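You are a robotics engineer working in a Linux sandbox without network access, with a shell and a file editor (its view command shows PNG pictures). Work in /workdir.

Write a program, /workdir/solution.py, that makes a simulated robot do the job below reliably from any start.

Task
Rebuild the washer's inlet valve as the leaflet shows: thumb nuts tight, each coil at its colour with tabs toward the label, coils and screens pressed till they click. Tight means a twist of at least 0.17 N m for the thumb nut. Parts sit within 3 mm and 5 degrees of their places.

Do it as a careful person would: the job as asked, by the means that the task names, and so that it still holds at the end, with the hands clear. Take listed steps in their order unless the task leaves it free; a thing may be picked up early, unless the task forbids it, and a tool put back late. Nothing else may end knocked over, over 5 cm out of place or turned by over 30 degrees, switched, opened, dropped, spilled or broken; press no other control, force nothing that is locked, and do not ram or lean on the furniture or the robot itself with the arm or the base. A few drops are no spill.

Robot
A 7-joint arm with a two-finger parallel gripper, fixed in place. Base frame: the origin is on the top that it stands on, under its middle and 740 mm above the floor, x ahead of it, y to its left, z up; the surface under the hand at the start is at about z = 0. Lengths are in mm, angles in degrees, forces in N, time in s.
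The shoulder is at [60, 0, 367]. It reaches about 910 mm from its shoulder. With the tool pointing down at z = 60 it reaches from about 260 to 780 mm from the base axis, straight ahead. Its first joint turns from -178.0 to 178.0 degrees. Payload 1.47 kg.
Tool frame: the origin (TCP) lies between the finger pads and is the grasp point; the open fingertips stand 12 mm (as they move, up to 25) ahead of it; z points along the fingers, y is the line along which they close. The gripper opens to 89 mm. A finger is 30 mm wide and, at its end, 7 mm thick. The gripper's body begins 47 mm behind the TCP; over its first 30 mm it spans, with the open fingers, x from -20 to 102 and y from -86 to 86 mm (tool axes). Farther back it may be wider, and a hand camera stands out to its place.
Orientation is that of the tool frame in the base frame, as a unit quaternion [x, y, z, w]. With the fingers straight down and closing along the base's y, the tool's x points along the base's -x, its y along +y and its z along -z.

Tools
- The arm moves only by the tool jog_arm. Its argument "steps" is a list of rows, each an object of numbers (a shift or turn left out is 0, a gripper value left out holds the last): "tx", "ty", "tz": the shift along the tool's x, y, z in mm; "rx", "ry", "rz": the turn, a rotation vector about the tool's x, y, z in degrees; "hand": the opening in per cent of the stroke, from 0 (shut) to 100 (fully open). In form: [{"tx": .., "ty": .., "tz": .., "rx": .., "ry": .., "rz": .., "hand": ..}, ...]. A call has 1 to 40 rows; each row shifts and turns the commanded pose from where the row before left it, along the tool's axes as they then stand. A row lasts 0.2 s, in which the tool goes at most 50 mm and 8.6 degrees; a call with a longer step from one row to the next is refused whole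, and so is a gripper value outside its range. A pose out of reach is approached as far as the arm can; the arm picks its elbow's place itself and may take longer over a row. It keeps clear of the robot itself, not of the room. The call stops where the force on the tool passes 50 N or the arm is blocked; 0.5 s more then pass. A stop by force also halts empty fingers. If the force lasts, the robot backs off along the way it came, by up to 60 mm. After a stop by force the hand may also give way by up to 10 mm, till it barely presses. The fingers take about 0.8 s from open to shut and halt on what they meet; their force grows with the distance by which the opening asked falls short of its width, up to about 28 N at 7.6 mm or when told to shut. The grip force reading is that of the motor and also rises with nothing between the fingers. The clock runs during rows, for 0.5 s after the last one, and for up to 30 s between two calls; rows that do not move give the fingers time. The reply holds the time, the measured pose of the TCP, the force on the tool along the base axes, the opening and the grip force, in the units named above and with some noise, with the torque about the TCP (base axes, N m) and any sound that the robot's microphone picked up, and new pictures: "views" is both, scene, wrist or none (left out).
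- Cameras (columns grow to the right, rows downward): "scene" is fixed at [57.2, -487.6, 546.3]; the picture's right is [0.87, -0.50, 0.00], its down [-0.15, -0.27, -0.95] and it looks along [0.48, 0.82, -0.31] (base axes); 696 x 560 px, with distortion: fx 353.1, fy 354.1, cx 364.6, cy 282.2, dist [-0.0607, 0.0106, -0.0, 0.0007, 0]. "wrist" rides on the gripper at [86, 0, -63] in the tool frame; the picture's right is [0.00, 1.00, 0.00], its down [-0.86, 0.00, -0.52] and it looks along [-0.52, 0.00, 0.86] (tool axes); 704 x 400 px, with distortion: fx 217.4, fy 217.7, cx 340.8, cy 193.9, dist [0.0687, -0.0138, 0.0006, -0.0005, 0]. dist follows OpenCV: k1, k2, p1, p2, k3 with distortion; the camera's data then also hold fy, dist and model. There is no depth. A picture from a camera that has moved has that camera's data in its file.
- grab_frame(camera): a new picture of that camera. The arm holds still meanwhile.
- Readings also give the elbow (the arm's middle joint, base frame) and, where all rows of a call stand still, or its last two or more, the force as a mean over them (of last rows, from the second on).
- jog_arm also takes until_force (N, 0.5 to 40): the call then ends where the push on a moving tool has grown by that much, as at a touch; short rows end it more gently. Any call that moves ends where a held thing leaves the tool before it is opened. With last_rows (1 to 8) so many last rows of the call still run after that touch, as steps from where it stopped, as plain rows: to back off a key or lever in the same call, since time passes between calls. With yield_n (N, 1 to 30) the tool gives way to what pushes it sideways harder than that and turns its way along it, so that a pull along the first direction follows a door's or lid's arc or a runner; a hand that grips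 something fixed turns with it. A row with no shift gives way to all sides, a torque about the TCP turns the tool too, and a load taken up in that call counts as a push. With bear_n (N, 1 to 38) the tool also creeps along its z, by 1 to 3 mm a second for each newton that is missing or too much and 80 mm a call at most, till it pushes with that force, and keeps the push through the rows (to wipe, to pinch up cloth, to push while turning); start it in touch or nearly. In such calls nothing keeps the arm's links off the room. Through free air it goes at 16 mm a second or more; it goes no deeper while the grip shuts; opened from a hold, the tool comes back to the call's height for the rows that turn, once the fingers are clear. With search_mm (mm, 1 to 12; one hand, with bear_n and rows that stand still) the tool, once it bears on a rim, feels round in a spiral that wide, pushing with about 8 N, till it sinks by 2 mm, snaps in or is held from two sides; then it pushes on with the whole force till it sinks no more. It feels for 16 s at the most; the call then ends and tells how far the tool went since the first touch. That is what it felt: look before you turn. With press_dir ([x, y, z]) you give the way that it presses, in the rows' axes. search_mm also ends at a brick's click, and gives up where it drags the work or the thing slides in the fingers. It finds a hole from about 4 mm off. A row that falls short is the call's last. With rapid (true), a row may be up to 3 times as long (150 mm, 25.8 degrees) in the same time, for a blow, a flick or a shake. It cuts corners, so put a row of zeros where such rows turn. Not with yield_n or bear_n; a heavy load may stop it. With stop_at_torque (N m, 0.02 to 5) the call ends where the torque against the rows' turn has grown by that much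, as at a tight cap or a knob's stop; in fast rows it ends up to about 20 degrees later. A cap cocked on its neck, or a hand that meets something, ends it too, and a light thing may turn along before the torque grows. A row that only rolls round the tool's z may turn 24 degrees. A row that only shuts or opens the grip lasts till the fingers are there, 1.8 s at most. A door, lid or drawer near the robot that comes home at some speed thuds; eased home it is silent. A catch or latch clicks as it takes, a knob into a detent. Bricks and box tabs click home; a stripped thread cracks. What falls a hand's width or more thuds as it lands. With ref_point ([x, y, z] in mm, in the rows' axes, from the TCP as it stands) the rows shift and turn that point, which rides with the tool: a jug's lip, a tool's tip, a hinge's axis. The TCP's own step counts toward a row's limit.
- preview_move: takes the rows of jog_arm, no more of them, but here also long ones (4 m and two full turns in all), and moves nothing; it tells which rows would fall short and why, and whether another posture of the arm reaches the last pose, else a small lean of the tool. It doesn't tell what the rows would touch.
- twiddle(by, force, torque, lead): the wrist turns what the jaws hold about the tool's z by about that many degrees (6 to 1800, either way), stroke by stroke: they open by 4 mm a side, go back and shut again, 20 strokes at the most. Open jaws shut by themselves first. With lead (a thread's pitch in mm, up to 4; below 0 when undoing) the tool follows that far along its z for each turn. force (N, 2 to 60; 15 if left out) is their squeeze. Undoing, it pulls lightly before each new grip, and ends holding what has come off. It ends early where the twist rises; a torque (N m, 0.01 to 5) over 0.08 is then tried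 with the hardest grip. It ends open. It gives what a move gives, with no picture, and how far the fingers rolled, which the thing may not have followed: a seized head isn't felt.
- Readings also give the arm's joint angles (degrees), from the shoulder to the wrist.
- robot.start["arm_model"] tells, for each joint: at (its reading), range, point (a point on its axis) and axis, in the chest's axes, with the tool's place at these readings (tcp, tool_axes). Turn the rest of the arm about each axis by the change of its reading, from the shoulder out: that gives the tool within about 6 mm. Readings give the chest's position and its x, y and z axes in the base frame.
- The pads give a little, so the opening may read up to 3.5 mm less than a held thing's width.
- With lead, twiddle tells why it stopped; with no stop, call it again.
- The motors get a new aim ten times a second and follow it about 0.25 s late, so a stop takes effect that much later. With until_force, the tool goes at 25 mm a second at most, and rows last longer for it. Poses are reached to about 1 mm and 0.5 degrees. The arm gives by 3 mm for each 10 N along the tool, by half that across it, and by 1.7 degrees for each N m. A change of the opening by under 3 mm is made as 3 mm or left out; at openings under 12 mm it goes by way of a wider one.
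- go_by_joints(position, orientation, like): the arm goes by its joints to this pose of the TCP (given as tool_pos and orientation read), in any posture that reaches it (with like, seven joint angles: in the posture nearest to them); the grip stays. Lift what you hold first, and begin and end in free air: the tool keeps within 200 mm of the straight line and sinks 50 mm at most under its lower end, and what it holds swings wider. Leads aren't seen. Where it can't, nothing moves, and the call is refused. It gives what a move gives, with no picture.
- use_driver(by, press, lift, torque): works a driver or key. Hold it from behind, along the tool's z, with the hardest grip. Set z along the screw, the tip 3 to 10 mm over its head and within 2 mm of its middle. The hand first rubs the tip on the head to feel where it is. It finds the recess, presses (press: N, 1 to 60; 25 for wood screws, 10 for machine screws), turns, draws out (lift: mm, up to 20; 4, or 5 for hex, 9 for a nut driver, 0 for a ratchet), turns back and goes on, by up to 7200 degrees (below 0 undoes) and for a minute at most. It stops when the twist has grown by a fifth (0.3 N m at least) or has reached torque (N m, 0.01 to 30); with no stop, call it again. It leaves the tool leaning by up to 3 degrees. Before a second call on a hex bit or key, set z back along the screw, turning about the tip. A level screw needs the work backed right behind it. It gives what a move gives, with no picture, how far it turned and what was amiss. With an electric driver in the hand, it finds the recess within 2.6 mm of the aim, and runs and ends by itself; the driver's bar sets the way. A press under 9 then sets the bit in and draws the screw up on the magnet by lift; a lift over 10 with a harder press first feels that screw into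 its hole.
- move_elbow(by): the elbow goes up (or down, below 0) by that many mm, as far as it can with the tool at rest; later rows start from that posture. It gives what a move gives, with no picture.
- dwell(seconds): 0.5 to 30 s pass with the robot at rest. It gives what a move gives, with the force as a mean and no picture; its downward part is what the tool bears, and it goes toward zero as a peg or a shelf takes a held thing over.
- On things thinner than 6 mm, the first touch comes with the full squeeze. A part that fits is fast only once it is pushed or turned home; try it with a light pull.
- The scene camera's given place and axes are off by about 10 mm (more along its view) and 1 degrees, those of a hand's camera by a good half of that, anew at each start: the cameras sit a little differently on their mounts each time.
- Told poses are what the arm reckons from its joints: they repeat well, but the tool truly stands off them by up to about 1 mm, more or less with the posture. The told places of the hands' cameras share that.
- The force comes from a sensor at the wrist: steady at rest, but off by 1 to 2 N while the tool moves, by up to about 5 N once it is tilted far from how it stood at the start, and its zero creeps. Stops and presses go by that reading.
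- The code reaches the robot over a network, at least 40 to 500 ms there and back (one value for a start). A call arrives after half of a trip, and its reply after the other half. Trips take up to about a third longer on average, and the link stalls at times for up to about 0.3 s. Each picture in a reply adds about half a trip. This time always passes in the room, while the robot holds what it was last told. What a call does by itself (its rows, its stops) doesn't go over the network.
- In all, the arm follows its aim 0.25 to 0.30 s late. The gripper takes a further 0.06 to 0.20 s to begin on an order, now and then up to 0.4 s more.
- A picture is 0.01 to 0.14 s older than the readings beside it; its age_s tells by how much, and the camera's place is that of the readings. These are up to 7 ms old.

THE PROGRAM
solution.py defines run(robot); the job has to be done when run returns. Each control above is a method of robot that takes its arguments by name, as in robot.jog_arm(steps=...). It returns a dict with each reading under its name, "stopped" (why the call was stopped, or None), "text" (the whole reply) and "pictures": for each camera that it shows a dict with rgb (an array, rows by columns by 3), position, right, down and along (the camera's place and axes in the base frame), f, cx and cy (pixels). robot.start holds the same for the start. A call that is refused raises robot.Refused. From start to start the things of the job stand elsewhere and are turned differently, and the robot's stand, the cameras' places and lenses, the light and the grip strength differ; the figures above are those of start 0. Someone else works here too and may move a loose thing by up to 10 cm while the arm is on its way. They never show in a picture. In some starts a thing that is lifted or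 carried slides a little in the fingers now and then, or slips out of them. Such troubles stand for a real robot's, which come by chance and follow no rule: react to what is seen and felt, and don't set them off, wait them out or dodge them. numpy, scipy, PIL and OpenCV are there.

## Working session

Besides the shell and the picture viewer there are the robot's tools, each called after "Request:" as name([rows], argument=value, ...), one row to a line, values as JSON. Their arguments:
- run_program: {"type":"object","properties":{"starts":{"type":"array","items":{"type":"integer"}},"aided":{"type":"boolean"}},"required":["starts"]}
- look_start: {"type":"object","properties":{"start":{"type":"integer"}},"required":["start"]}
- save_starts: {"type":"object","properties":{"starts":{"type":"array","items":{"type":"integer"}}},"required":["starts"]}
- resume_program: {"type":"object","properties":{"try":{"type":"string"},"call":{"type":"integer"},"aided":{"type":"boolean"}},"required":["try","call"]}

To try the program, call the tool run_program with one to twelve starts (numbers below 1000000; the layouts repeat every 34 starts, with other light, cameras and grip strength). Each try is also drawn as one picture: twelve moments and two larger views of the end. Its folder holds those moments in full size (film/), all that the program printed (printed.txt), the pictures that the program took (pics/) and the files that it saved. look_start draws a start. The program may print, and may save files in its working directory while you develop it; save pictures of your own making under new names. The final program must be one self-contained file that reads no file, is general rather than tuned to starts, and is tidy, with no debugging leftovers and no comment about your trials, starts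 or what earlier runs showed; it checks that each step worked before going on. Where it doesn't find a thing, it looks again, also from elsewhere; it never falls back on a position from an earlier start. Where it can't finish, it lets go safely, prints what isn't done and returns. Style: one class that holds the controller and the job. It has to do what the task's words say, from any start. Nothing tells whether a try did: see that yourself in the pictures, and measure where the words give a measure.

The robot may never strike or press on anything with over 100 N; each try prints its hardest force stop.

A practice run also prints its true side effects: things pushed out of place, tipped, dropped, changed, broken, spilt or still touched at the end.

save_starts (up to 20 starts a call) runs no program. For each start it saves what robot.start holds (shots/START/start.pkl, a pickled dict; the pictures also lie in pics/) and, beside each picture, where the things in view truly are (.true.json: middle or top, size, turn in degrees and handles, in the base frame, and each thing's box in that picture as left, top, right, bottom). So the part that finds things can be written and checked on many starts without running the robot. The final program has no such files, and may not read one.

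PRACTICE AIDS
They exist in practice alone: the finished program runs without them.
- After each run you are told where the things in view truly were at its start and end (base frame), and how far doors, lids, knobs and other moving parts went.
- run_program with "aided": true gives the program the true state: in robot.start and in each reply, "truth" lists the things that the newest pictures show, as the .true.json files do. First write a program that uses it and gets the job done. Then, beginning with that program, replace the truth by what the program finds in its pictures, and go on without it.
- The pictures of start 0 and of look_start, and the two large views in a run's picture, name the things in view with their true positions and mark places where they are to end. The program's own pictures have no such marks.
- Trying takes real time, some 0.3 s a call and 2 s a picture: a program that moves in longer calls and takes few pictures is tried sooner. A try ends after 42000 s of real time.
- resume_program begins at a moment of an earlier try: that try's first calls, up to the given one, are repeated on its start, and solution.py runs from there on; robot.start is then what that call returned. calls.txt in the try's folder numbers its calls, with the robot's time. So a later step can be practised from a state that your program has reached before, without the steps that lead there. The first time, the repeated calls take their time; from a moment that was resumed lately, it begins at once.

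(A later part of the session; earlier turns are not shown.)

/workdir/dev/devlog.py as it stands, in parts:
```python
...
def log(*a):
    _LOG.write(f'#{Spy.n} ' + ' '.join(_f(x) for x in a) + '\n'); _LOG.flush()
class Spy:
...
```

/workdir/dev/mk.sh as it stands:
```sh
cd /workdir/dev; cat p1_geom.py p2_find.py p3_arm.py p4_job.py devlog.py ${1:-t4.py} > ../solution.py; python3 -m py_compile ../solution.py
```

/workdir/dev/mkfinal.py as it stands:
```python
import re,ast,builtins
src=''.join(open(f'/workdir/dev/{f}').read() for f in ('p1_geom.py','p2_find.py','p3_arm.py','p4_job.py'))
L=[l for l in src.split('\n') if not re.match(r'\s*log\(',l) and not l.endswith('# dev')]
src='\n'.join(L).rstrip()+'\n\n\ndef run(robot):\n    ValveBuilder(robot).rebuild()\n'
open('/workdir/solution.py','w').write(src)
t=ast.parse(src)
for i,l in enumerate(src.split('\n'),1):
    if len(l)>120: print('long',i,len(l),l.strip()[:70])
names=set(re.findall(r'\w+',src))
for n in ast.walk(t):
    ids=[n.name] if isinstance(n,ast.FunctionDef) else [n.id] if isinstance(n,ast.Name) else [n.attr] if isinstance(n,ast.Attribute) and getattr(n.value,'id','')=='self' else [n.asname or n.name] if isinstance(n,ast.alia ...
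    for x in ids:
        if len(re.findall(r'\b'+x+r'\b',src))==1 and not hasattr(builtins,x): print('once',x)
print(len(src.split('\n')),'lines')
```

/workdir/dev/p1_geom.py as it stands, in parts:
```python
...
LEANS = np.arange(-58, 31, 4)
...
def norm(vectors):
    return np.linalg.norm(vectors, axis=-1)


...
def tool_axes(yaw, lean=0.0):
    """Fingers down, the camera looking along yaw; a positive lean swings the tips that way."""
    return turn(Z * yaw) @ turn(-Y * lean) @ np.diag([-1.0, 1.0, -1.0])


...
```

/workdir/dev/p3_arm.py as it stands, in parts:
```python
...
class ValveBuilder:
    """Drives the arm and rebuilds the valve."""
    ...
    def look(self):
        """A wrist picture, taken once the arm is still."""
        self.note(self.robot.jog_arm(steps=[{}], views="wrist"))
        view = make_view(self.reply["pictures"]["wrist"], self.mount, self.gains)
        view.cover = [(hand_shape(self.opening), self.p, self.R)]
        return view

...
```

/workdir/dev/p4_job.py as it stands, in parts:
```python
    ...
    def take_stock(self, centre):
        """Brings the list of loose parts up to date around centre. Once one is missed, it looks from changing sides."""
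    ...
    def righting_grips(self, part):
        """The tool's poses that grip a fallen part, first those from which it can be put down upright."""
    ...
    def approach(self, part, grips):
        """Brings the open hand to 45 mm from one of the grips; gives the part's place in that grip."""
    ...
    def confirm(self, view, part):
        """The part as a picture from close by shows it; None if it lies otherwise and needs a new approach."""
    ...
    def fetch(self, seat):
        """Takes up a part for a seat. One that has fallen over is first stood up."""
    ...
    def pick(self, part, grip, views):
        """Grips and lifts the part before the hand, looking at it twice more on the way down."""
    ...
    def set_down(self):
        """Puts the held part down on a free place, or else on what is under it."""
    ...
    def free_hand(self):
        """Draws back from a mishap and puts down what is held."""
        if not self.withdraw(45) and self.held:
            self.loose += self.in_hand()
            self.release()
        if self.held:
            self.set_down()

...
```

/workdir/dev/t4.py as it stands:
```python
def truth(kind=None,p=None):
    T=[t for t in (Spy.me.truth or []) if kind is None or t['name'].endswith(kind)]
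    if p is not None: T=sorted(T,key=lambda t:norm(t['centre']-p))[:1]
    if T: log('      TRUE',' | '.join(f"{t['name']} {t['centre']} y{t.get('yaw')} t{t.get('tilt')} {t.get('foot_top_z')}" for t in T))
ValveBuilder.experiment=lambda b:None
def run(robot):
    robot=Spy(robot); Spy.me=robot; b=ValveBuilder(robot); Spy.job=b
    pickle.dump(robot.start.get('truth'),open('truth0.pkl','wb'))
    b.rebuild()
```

```bash
cd /workdir/dev && grep -n "def has_fallen" -A4 p1_geom.py; grep -n "angle_between" p1_geom.py p2_find.py p3_arm.py p4_job.py | cut -c1-140
cat t4.py > t11.py; cat >> t11.py <<'E'
SIGN=[1]
def righting_lean(held_axes):
    return max(range(LEANS[0], LEANS[-1] + 1), key=lambda lean: SIGN[0]*(tool_axes(0, lean) @ held_axes)[2, 2])
_hf=has_fallen
def has_fallen(part): return True if SIGN[0]<0 and part.kind=='thumb nut' and Spy.job.flipping else _hf(part)
_ab=angle_between
_rg=ValveBuilder.righting_grips
def angle_between(a,b): return 180-_ab(a,b) if INRG[0] and b is Z else _ab(a,b)
INRG=[False]
def rg(b,part):
    INRG[0]=SIGN[0]<0
    try: return _rg(b,part)
    finally: INRG[0]=False
ValveBuilder.righting_grips=rg
ValveBuilder.flipping=False
def flip(b):
    SIGN[0]=-1
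    for i in range(6):
        try:
            b.flipping=False
            known=b.find('thumb nut')
            if b.missed: known=min([p for p in b.loose if p.kind=='thumb nut'],key=lambda p:norm(p.p-b.missed[-1].p))
            if known.R[2,2]<-0.95: return known
            b.loose=[o for o in b.loose if o is not known]
            b.flipping=True
            grip=b.approach(known,b.righting_grips(known)); view=b.look()
            b.flipping=False
            part=b.confirm(view,known)
            b.flipping=True
            if part:
                b.pick(part,grip,[view]); b.set_down(); b.flipping=False; b.take_stock(b.missed[-1].p)
        except (RuntimeError,b.robot.Refused) as e:
            log('FLIPTROUBLE',e); b.free_hand(); b.flipping=False; b.take_stock(b.p)
def experiment(b):
    b.vacant=b.vacant[7:]
    known=flip(b); SIGN[0]=1; b.flipping=False
    log('FLIPPED',known)
    if known:
        _find=b.find
        def find(kind):
            for i in range(3):
                near=[p for p in b.loose if p.kind==kind and norm(p.p-b.missed[-1].p)<40]
                if near: return min(near,key=lambda p:norm(p.p-b.missed[-1].p))
                b.take_stock(b.missed[-1].p)
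            return _find(kind)
        b.find=find
        for i in range(3):
            try:
                b.fetch(b.vacant[0]); log('FETCHED',b.taken[-1]); b.set_down(); break
            except (RuntimeError,b.robot.Refused) as e:
                log('TROUBLE',e); b.free_hand(); b.take_stock(b.p)
    raise LookupError('test')
ValveBuilder.experiment=experiment
def print(*a): pass
E
sh mk.sh t11.py
```

```text
142:def has_fallen(thing):
143-    return thing.R[2, 2] < 0.75
144-
145-
146-def edge_points(thing):
p1_geom.py:117:def angle_between(a, b):
p4_job.py:120:            cost = handicap + angle_between(R[:, 2], -Z) + 0.03 * roll + 0.7 * max(0, 10 - room)
p4_job.py:156:            tilt, lowest = angle_between(righted.R[:, 2], Z), underside(righted)
```

Request:
run_program(starts=[238,239,240,241,242,243], aided=true)

```text
start 238: the program ran to its end; ended at 431 s after 197 calls; force stops 0; side effects: none; picture: runs/038_start238/film.png
truly, at the start (base frame, mm): inlet valve body middle [487.0, 269.0, 21.0], turned -173.0 degrees; diaphragm middle [193.0, 231.0, 2.0], turned -2.0 degrees; guide tube middle [195.0, 286.0, 16.0], turned -2.0 degrees; diaphragm middle [248.0, 229.0, 2.0], turned -2.0 degrees; guide tube middle [250.0, 284.0, 16.0], turned -2.0 degrees; diaphragm middle [303.0, 227.0, 2.0], turned -2.0 degrees; guide tube middle [305.0, 282.0, 16.0], turned -2.0 degrees; retainer plate middle [736.0, 323.0, 8.0], turned -2.0 degrees; thumb nut middle [699.0, 269.0, 4.0], turned -2.0 degrees; thumb nut middle [769.0, 267.0, 4.0], turned -2.0 degrees; red coil middle [798.0, 211.0, 14.0], turned -2.0 degrees; yellow coil middle [668.0, 215.0, 14.0], turned -2.0 degrees; blue coil middle [733.0, 213.0, 14.0], turned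 -2.0 degrees; inlet screen middle [221.0, 340.0, 7.0], turned -2.0 degrees; inlet screen middle [281.0, 338.0, 7.0], turned -2.0 degrees
truly, at the end (base frame, mm): inlet valve body middle [487.0, 269.0, 21.0], turned -173.0 degrees; diaphragm middle [193.0, 231.0, 2.0], turned -2.0 degrees; guide tube middle [195.0, 286.0, 16.0], turned -2.0 degrees; diaphragm middle [248.0, 229.0, 2.0], turned -2.0 degrees; guide tube middle [250.0, 284.0, 16.0], turned -2.0 degrees; diaphragm middle [303.0, 227.0, 2.0], turned -2.0 degrees; guide tube middle [305.0, 282.0, 16.0], turned -2.0 degrees; retainer plate middle [736.0, 323.0, 8.0], turned -2.0 degrees; thumb nut middle [696.0, 262.0, 4.0], turned -164.0 degrees; thumb nut middle [769.0, 267.0, 4.0], turned -2.0 degrees; red coil middle [798.0, 211.0, 14.0], turned -2.0 degrees; yellow coil middle [668.0, 215.0, 14.0], turned -2.0 degrees; blue coil middle [733.0, 213.0, 14.0], turned -2.0 degrees; inlet screen middle [221.0, 340.0, 7.0], turned -2.0 degrees; inlet screen middle [281.0, 338.0, 7.0], turned -2.0 degrees; coil tray middle [734.0, 268.0, -3.0], turned -2.0 degrees

start 239: the program ran to its end; ended at 431 s after 198 calls; force stops 0; side effects: none; picture: runs/038_start239/film.png
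truly, at the start (base frame, mm): inlet valve body middle [354.0, -427.0, 21.0], turned -6.0 degrees; diaphragm middle [343.0, -700.0, 2.0], turned 91.0 degrees; guide tube middle [288.0, -701.0, 16.0], turned 91.0 degrees; diaphragm middle [342.0, -645.0, 2.0], turned 91.0 degrees; guide tube middle [287.0, -646.0, 16.0], turned 91.0 degrees; diaphragm middle [342.0, -590.0, 2.0], turned 91.0 degrees; guide tube middle [287.0, -591.0, 16.0], turned 91.0 degrees; retainer plate middle [221.0, -159.0, 8.0], turned 92.0 degrees; thumb nut middle [278.0, -192.0, 4.0], turned 92.0 degrees; thumb nut middle [275.0, -122.0, 4.0], turned 92.0 degrees; red coil middle [329.0, -90.0, 14.0], turned 92.0 degrees; yellow coil middle [334.0, -220.0, 14.0], turned 92.0 degrees; blue coil middle [331.0, -155.0, 14.0], turned 92.0 degrees; inlet screen middle [232.0, -676.0, 7.0], turned 91.0 degrees; inlet screen middle [232.0, -616.0, 7.0], turned 91.0 degrees; small red t-shirt middle [44.0, -275.0, 21.0], its own corners (two of the hem, then the upper outer ends) [[13.0, -286.0, -1.0], [39.0, -293.0, -8.0], [104.0, -360.0, -8.0], [16.0, -175.0, -8.0]], the middle of its top edge [88.0, -257.0, -8.0], 22% lying open
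truly, at the end (base frame, mm): inlet valve body middle [354.0, -427.0, 21.0], turned -6.0 degrees; diaphragm middle [343.0, -700.0, 2.0], turned 91.0 degrees; guide tube middle [288.0, -701.0, 16.0], turned 91.0 degrees; diaphragm middle [342.0, -645.0, 2.0], turned 91.0 degrees; guide tube middle [287.0, -646.0, 16.0], turned 91.0 degrees; diaphragm middle [342.0, -590.0, 2.0], turned 91.0 degrees; guide tube middle [287.0, -591.0, 16.0], turned 91.0 degrees; retainer plate middle [221.0, -159.0, 8.0], turned 92.0 degrees; thumb nut middle [284.0, -197.0, 4.0], turned 153.0 degrees; thumb nut middle [275.0, -122.0, 4.0], turned 92.0 degrees; red coil middle [329.0, -90.0, 14.0], turned 92.0 degrees; yellow coil middle [334.0, -220.0, 14.0], turned 92.0 degrees; blue coil middle [331.0, -155.0, 14.0], turned 92.0 degrees; inlet screen middle [232.0, -676.0, 7.0], turned 91.0 degrees; inlet screen middle [232.0, -616.0, 7.0], turned 91.0 degrees; coil tray middle [276.0, -157.0, -3.0], turned 92.0 degrees

start 240: the program ran to its end; ended at 451 s after 198 calls; force stops 0; side effects: none; picture: runs/038_start240/film.png
truly, at the start (base frame, mm): inlet valve body middle [522.0, 91.0, 25.0], turned -16.0 degrees; diaphragm middle [226.0, 100.0, 6.0], turned -8.0 degrees; guide tube middle [234.0, 155.0, 20.0], turned -8.0 degrees; diaphragm middle [281.0, 92.0, 6.0], turned -8.0 degrees; guide tube middle [289.0, 147.0, 20.0], turned -8.0 degrees; diaphragm middle [335.0, 84.0, 6.0], turned -8.0 degrees; guide tube middle [343.0, 138.0, 20.0], turned -8.0 degrees; retainer plate middle [780.0, 145.0, 12.0], turned -8.0 degrees; thumb nut middle [738.0, 95.0, 8.0], turned -8.0 degrees; thumb nut middle [808.0, 86.0, 8.0], turned -8.0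 degrees; red coil middle [830.0, 27.0, 18.0], turned -8.0 degrees; yellow coil middle [701.0, 45.0, 18.0], turned -8.0 degrees; blue coil middle [766.0, 36.0, 18.0], turned -8.0 degrees; inlet screen middle [267.0, 205.0, 11.0], turned -8.0 degrees; inlet screen middle [326.0, 197.0, 11.0], turned -8.0 degrees; inlet valve leaflet middle [348.0, 366.0, 127.0], turned -13.0 degrees
truly, at the end (base frame, mm): inlet valve body middle [522.0, 91.0, 25.0], turned -16.0 degrees; diaphragm middle [226.0, 100.0, 6.0], turned -8.0 degrees; guide tube middle [234.0, 155.0, 20.0], turned -8.0 degrees; diaphragm middle [281.0, 92.0, 6.0], turned -8.0 degrees; guide tube middle [289.0, 147.0, 20.0], turned -8.0 degrees; diaphragm middle [335.0, 84.0, 6.0], turned -8.0 degrees; guide tube middle [343.0, 138.0, 20.0], turned -8.0 degrees; retainer plate middle [781.0, 145.0, 12.0], turned -8.0 degrees; thumb nut middle [724.0, 101.0, 8.0], turned 33.0 degrees; thumb nut middle [808.0, 86.0, 8.0], turned -8.0 degrees; red coil middle [830.0, 27.0, 18.0], turned -8.0 degrees; yellow coil middle [732.0, 40.0, 18.0], turned 4.0 degrees; blue coil middle [766.0, 36.0, 18.0], turned -8.0 degrees; inlet screen middle [267.0, 205.0, 11.0], turned -8.0 degrees; inlet screen middle [326.0, 197.0, 11.0], turned -8.0 degrees; coil tray middle [773.0, 91.0, 1.0], turned -8.0 degrees

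start 241: the program ran to its end; ended at 437 s after 201 calls; force stops 0; side effects: none; picture: runs/038_start241/film.png
truly, at the start (base frame, mm): inlet valve body middle [247.0, -436.0, 23.0], turned -137.0 degrees; diaphragm middle [519.0, -587.0, 4.0], turned 147.0 degrees; guide tube middle [489.0, -634.0, 18.0], turned 147.0 degrees; diaphragm middle [473.0, -558.0, 4.0], turned 147.0 degrees; guide tube middle [443.0, -604.0, 18.0], turned 147.0 degrees; diaphragm middle [427.0, -528.0, 4.0], turned 147.0 degrees; guide tube middle [397.0, -574.0, 18.0], turned 147.0 degrees; retainer plate middle [6.0, -400.0, 10.0], turned 147.0 degrees; thumb nut middle [65.0, -373.0, 6.0], turned 147.0 degrees; thumb nut middle [6.0, -335.0, 6.0], turned 147.0 degrees; red coil middle [11.0, -273.0, 16.0], turned 147.0 degrees; yellow coil middle [120.0, -343.0, 16.0], turned 147.0 degrees; blue coil middle [65.0, -308.0, 16.0], turned 147.0 degrees; inlet screen middle [438.0, -666.0, 9.0], turned 147.0 degrees; inlet screen middle [388.0, -633.0, 9.0], turned 147.0 degrees; coil tray middle [36.0, -354.0, -1.0], turned 147.0 degrees
truly, at the end (base frame, mm): inlet valve body middle [247.0, -436.0, 23.0], turned -137.0 degrees; diaphragm middle [519.0, -587.0, 4.0], turned 147.0 degrees; guide tube middle [489.0, -634.0, 18.0], turned 147.0 degrees; diaphragm middle [473.0, -558.0, 4.0], turned 147.0 degrees; guide tube middle [443.0, -604.0, 18.0], turned 147.0 degrees; diaphragm middle [427.0, -528.0, 4.0], turned 147.0 degrees; guide tube middle [397.0, -574.0, 18.0], turned 147.0 degrees; retainer plate middle [5.0, -403.0, 10.0], turned 146.0 degrees; thumb nut middle [59.0, -386.0, 6.0], turned 128.0 degrees; thumb nut middle [6.0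, -335.0, 6.0], turned 147.0 degrees; red coil middle [11.0, -273.0, 16.0], turned 147.0 degrees; yellow coil middle [120.0, -343.0, 16.0], turned 147.0 degrees; blue coil middle [65.0, -308.0, 16.0], turned 147.0 degrees; inlet screen middle [438.0, -666.0, 9.0], turned 147.0 degrees; inlet screen middle [388.0, -633.0, 9.0], turned 147.0 degrees; coil tray middle [36.0, -354.0, -1.0], turned 147.0 degrees

start 242: the program ran to its end; ended at 505 s after 228 calls; force stops 0; side effects: none; picture: runs/038_start242/film.png
truly, at the start (base frame, mm): inlet valve body middle [461.0, 239.0, 21.0], turned 64.0 degrees; diaphragm middle [177.0, 198.0, 2.0], turned 5.0 degrees; guide tube middle [172.0, 253.0, 16.0], turned 5.0 degrees; diaphragm middle [232.0, 203.0, 2.0], turned 5.0 degrees; guide tube middle [227.0, 258.0, 16.0], turned 5.0 degrees; diaphragm middle [286.0, 208.0, 2.0], turned 5.0 degrees; guide tube middle [282.0, 263.0, 16.0], turned 5.0 degrees; retainer plate middle [705.0, 355.0, 8.0], turned 0.0 degrees; thumb nut middle [670.0, 300.0, 4.0], turned 0.0 degrees; thumb nut middle [740.0, 301.0, 4.0], turned 0.0 degrees; red coil middle [771.0, 246.0, 14.0], turned 0.0 degrees; yellow coil middle [641.0, 245.0, 14.0], turned 0.0 degrees; blue coil middle [706.0, 245.0, 14.0], turned 0.0 degrees; inlet screen middle [192.0, 310.0, 7.0], turned 5.0 degrees; inlet screen middle [252.0, 315.0, 7.0], turned 5.0 degrees
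truly, at the end (base frame, mm): inlet valve body middle [461.0, 239.0, 21.0], turned 64.0 degrees; diaphragm middle [177.0, 198.0, 2.0], turned 5.0 degrees; guide tube middle [172.0, 253.0, 16.0], turned 5.0 degrees; diaphragm middle [232.0, 203.0, 2.0], turned 5.0 degrees; guide tube middle [227.0, 258.0, 16.0], turned 5.0 degrees; diaphragm middle [286.0, 208.0, 2.0], turned 5.0 degrees; guide tube middle [282.0, 263.0, 16.0], turned 5.0 degrees; retainer plate middle [705.0, 355.0, 8.0], turned 0.0 degrees; thumb nut middle [670.0, 300.0, 4.0], turned 0.0 degrees; thumb nut middle [720.0, 297.0, 4.0], turned 113.0 degrees; red coil middle [771.0, 246.0, 14.0], turned 0.0 degrees; yellow coil middle [641.0, 245.0, 14.0], turned 0.0 degrees; blue coil middle [706.0, 245.0, 14.0], turned 1.0 degrees; inlet screen middle [192.0, 310.0, 7.0], turned 5.0 degrees; inlet screen middle [252.0, 315.0, 7.0], turned 5.0 degrees; coil tray middle [705.0, 300.0, -3.0], turned 0.0 degrees

start 243: the program ran to its end; ended at 403 s after 156 calls; force stops 0; side effects: none; picture: runs/038_start243/film.png
truly, at the start (base frame, mm): inlet valve body middle [437.0, 294.0, 30.0], turned -94.0 degrees; diaphragm middle [166.0, 203.0, 11.0], turned 8.0 degrees; guide tube middle [158.0, 258.0, 24.0], turned 8.0 degrees; diaphragm middle [220.0, 210.0, 11.0], turned 8.0 degrees; guide tube middle [213.0, 265.0, 24.0], turned 8.0 degrees; diaphragm middle [275.0, 218.0, 11.0], turned 8.0 degrees; guide tube middle [268.0, 272.0, 24.0], turned 8.0 degrees; retainer plate middle [686.0, 384.0, 16.0], turned 8.0 degrees; thumb nut middle [659.0, 324.0, 13.0], turned 8.0 degrees; thumb nut middle [728.0, 334.0, 13.0], turned 8.0 degrees; red coil middle [765.0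, 283.0, 22.0], turned 8.0 degrees; yellow coil middle [637.0, 266.0, 22.0], turned 8.0 degrees; blue coil middle [701.0, 274.0, 22.0], turned 8.0 degrees; inlet screen middle [176.0, 315.0, 16.0], turned 8.0 degrees; inlet screen middle [235.0, 323.0, 16.0], turned 8.0 degrees; diaphragm tray middle [213.0, 265.0, 4.0], turned 8.0 degrees
truly, at the end (base frame, mm): inlet valve body middle [437.0, 294.0, 30.0], turned -94.0 degrees; diaphragm middle [166.0, 203.0, 11.0], turned 8.0 degrees; guide tube middle [158.0, 258.0, 24.0], turned 8.0 degrees; diaphragm middle [220.0, 210.0, 11.0], turned 8.0 degrees; guide tube middle [213.0, 265.0, 24.0], turned 8.0 degrees; diaphragm middle [275.0, 218.0, 11.0], turned 8.0 degrees; guide tube middle [268.0, 272.0, 24.0], turned 8.0 degrees; retainer plate middle [686.0, 384.0, 16.0], turned 7.0 degrees; thumb nut middle [649.0, 321.0, 15.0], turned -57.0 degrees; thumb nut middle [652.0, 348.0, 14.0], turned -94.0 degrees; red coil middle [765.0, 283.0, 22.0], turned 8.0 degrees; yellow coil middle [637.0, 263.0, 22.0], turned 8.0 degrees; blue coil middle [701.0, 274.0, 22.0], turned 8.0 degrees; inlet screen middle [176.0, 315.0, 16.0], turned 8.0 degrees; inlet screen middle [235.0, 323.0, 16.0], turned 8.0 degrees; coil tray middle [694.0, 329.0, 6.0], turned 8.0 degrees
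```

```bash
cd /workdir/runs; for s in 238 239 240 241 242 243; do echo "== $s"; grep -E "FLIP|FETCHED|TROUBLE|set down| sight |GAVE" 038_start$s/log.txt | cut -c1-110; done
```

```text
== 238
#73 sight 0.68 <thumb nut [699.95 269.57 -3.46] t0 yaw-0.0> False
#84 set down <thumb nut [700.60 270.72 10.03] t88 yaw-31.1>
#96 sight 0.43 <thumb nut [701.47 270.49 7.59] t90 yaw-120.0> False
#103 sight 0.53 <thumb nut [701.83 269.95 7.56] t90 yaw-120.1> False
#114 set down <thumb nut [702.10 270.15 16.88] t149 yaw-86.4>
#121 FLIPPED <thumb nut [696.02 263.38 13.44] t179 yaw-180.0>
#127 sight 0.62 <thumb nut [696.12 263.02 13.24] t179 yaw-0.0> False
#138 set down <thumb nut [702.66 270.14 18.78] t91 yaw-119.8>
#150 sight 0.63 <thumb nut [695.07 270.35 1.96] t57 yaw-48.6> False
#157 sight 0.71 <thumb nut [694.38 268.74 1.82] t56 yaw-40.8> False
#168 set down <thumb nut [695.90 262.15 -1.22] t0 yaw80.1>
#181 sight 0.71 <thumb nut [695.87 263.65 -3.46] t0 yaw0.0> False
#188 FETCHED <thumb nut [696.06 263.59 -3.11] t0 yaw-0.0>
#192 set down <thumb nut [697.11 262.99 -3.21] t0 yaw7.4>
#195 GAVE UP Traceback (most recent call last):
== 239
#73 sight 0.64 <thumb nut [276.88 -191.51 -4.36] t0 yaw-0.0> False
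#84 set down <thumb nut [276.99 -191.56 6.16] t80 yaw166.3>
#97 sight 0.46 <thumb nut [279.55 -194.07 7.16] t90 yaw85.4> False
#104 sight 0.58 <thumb nut [278.25 -193.52 6.74] t90 yaw89.5> False
#115 set down <thumb nut [277.05 -192.10 15.89] t147 yaw-29.8>
#122 FLIPPED <thumb nut [271.73 -200.17 12.42] t179 yaw180.0>
#128 sight 0.69 <thumb nut [271.69 -200.13 12.39] t180 yaw-180.0> False
#139 set down <thumb nut [277.04 -192.17 15.62] t116 yaw-28.5>
#151 sight 0.42 <thumb nut [283.45 -198.03 7.00] t90 yaw101.5> False
#158 sight 0.69 <thumb nut [283.28 -197.91 6.93] t91 yaw-77.6> False
#169 set down <thumb nut [284.13 -198.21 0.95] t19 yaw-9.5>
#182 sight 0.79 <thumb nut [283.78 -196.40 -4.36] t0 yaw0.0> False
#189 FETCHED <thumb nut [283.70 -196.39 -4.33] t0 yaw0.0>
#193 set down <thumb nut [283.73 -196.72 -4.43] t0 yaw11.2>
#196 GAVE UP Traceback (most recent call last):
== 240
#73 sight 0.60 <thumb nut [738.58 95.52 -0.06] t0 yaw0.0> False
#84 set down <thumb nut [738.57 94.52 18.28] t88 yaw149.4>
#97 sight 0.52 <thumb nut [740.32 93.73 11.13] t90 yaw-120.8> False
#104 sight 0.56 <thumb nut [740.84 92.92 11.11] t89 yaw-120.8> False
#115 set down <thumb nut [741.22 92.80 20.32] t144 yaw-145.3>
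#122 FLIPPED <thumb nut [730.75 98.79 16.89] t179 yaw-180.0>
#128 sight 0.64 <thumb nut [731.15 98.51 16.88] t180 yaw90.0> False
#139 set down <thumb nut [731.10 97.88 21.86] t100 yaw-117.5>
#151 sight 0.56 <thumb nut [724.08 101.80 5.39] t58 yaw-38.5> False
#158 sight 0.84 <thumb nut [723.76 100.62 4.95] t56 yaw-32.8> False
#169 set down <thumb nut [724.04 100.46 1.75] t1 yaw100.7>
#182 sight 0.80 <thumb nut [724.13 100.75 -0.06] t0 yaw0.0> False
#189 FETCHED <thumb nut [724.50 100.86 0.36] t0 yaw0.0>
#193 set down <thumb nut [724.11 100.60 0.76] t0 yaw-8.4>
#196 GAVE UP Traceback (most recent call last):
== 241
#77 sight 0.72 <thumb nut [65.24 -373.54 -2.06] t0 yaw-0.0> False
#88 set down <thumb nut [65.12 -373.41 9.33] t79 yaw94.6>
#101 sight 0.51 <thumb nut [63.09 -377.45 8.89] t90 yaw-0.4> False
#108 sight 0.54 <thumb nut [62.51 -377.62 8.46] t90 yaw0.2> False
#119 set down <thumb nut [64.79 -373.62 17.41] t157 yaw-119.9>
#126 FLIPPED <thumb nut [62.22 -378.38 14.92] t179 yaw90.0>
#132 sight 0.68 <thumb nut [62.19 -379.01 14.82] t179 yaw-90.0> False
#146 set down <thumb nut [62.71 -378.44 19.66] t92 yaw-68.1>
#158 sight 0.90 <thumb nut [58.77 -385.54 3.10] t56 yaw10.9> False
#172 set down <thumb nut [58.80 -385.29 -1.09] t1 yaw-0.9>
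#185 sight 0.71 <thumb nut [59.12 -385.90 -2.06] t0 yaw-0.0> False
#192 FETCHED <thumb nut [58.84 -386.11 -1.50] t0 yaw-0.0>
#196 set down <thumb nut [58.85 -386.41 -1.60] t0 yaw-0.0>
#199 GAVE UP Traceback (most recent call last):
== 242
#73 sight 0.70 <thumb nut [740.73 300.43 -4.16] t0 yaw-0.0> False
#84 set down <thumb nut [740.37 300.17 9.01] t88 yaw-32.3>
#96 sight 0 None False
#96 FLIPTROUBLE the thumb nut isn't where it was
#106 sight 0.41 <thumb nut [789.09 307.24 7.12] t90 yaw42.2> False
#117 set down <thumb nut [741.12 300.60 15.08] t128 yaw0.2>
#123 FLIPPED <thumb nut [721.30 297.07 12.70] t179 yaw180.0>
#129 sight 0.81 <thumb nut [720.77 297.72 12.86] t180 yaw-0.0> False
#140 set down <thumb nut [739.57 300.59 16.98] t101 yaw38.4>
#152 sight 0.61 <thumb nut [736.74 298.33 7.24] t90 yaw150.7> False
#159 sight 0.60 <thumb nut [736.48 298.17 6.94] t90 yaw-21.2> False
#170 set down <thumb nut [719.60 298.44 4.86] t45 yaw-0.1>
#182 sight 0.70 <thumb nut [721.35 298.20 1.42] t58 yaw-31.3> False
#189 sight 0.86 <thumb nut [721.16 298.06 0.99] t58 yaw-31.1> False
#200 set down <thumb nut [720.18 297.46 -2.40] t9 yaw31.0>
#212 sight 0.83 <thumb nut [720.47 297.39 -4.16] t0 yaw-0.0> False
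#219 FETCHED <thumb nut [720.49 297.39 -4.01] t0 yaw0.0>
#223 set down <thumb nut [720.42 297.94 -3.81] t0 yaw-13.9>
#226 GAVE UP Traceback (most recent call last):
== 243
#73 sight 0.67 <thumb nut [659.95 324.15 4.74] t0 yaw-0.0> False
#84 set down <thumb nut [659.92 324.53 20.21] t88 yaw-61.7>
#96 sight 0.34 <thumb nut [647.98 322.55 10.25] t57 yaw-70.7> False
#96 FLIPTROUBLE the thumb nut isn't where it was
#107 sight 0 None False
#107 FLIPTROUBLE the thumb nut isn't where it was
#117 sight 0.15 <thumb nut [750.88 385.53 16.48] t90 yaw-9.7> False
#117 FLIPTROUBLE the thumb nut isn't where it was
#127 sight 0.69 <thumb nut [728.91 333.83 4.74] t0 yaw0.0> False
#138 set down <thumb nut [659.88 324.66 36.93] t88 yaw-123.5>
#150 sight 0.36 <thumb nut [656.17 340.72 10.01] t55 yaw120.0> False
#150 FLIPTROUBLE the thumb nut isn't where it was
#154 FLIPPED None
#154 GAVE UP Traceback (most recent call last):
```

```bash
cd /workdir/dev && python3 mkfinal.py && cp ../solution.py final_v3.py && diff final_v2.py final_v3.py; grep -n "log(\|truth\|# dev\|open(" ../solution.py
```

```text
1441 lines
629a630,631
> # The farthest that the valve may be from where it was last seen.
> MOST_MOVED = 130.0
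936c938,939
<         if score > least:
---
>         shows = score > least and norm(valve.p - self.valve.p) < MOST_MOVED
>         if shows:
940c943
<         return score > least
---
>         return shows
1067,1068c1070,1072
<             for offset in spread(10, 2.5):
<                 corner, corner_after = (3 * up[2] + offset * up[0] - 15 * abs(up[0]) for up in (R[2], after[2]))
---
>             tilt, lowest = angle_between(righted.R[:, 2], Z), underside(righted)
>             for offset, depth in product(spread(10, 2.5), (3, 1)):
>                 corner, corner_after = (depth * up[2] + offset * up[0] - 15 * abs(up[0]) for up in (R[2], after[2]))
1070,1071c1074,1075
<                     tilt, drop = angle_between(righted.R[:, 2], Z), underside(righted) - corner_after
<                     poses.append((middle + R @ [offset, 0, 3 - tip_reach(width)], R, 2 * max(10, tilt) + max(0, drop)))
---
>                     handicap = 2 * max(10, tilt) + max(0, lowest - corner_after) - 4 * depth
>                     poses.append((middle + R @ [offset, 0, depth - tip_reach(width)], R, handicap))
```

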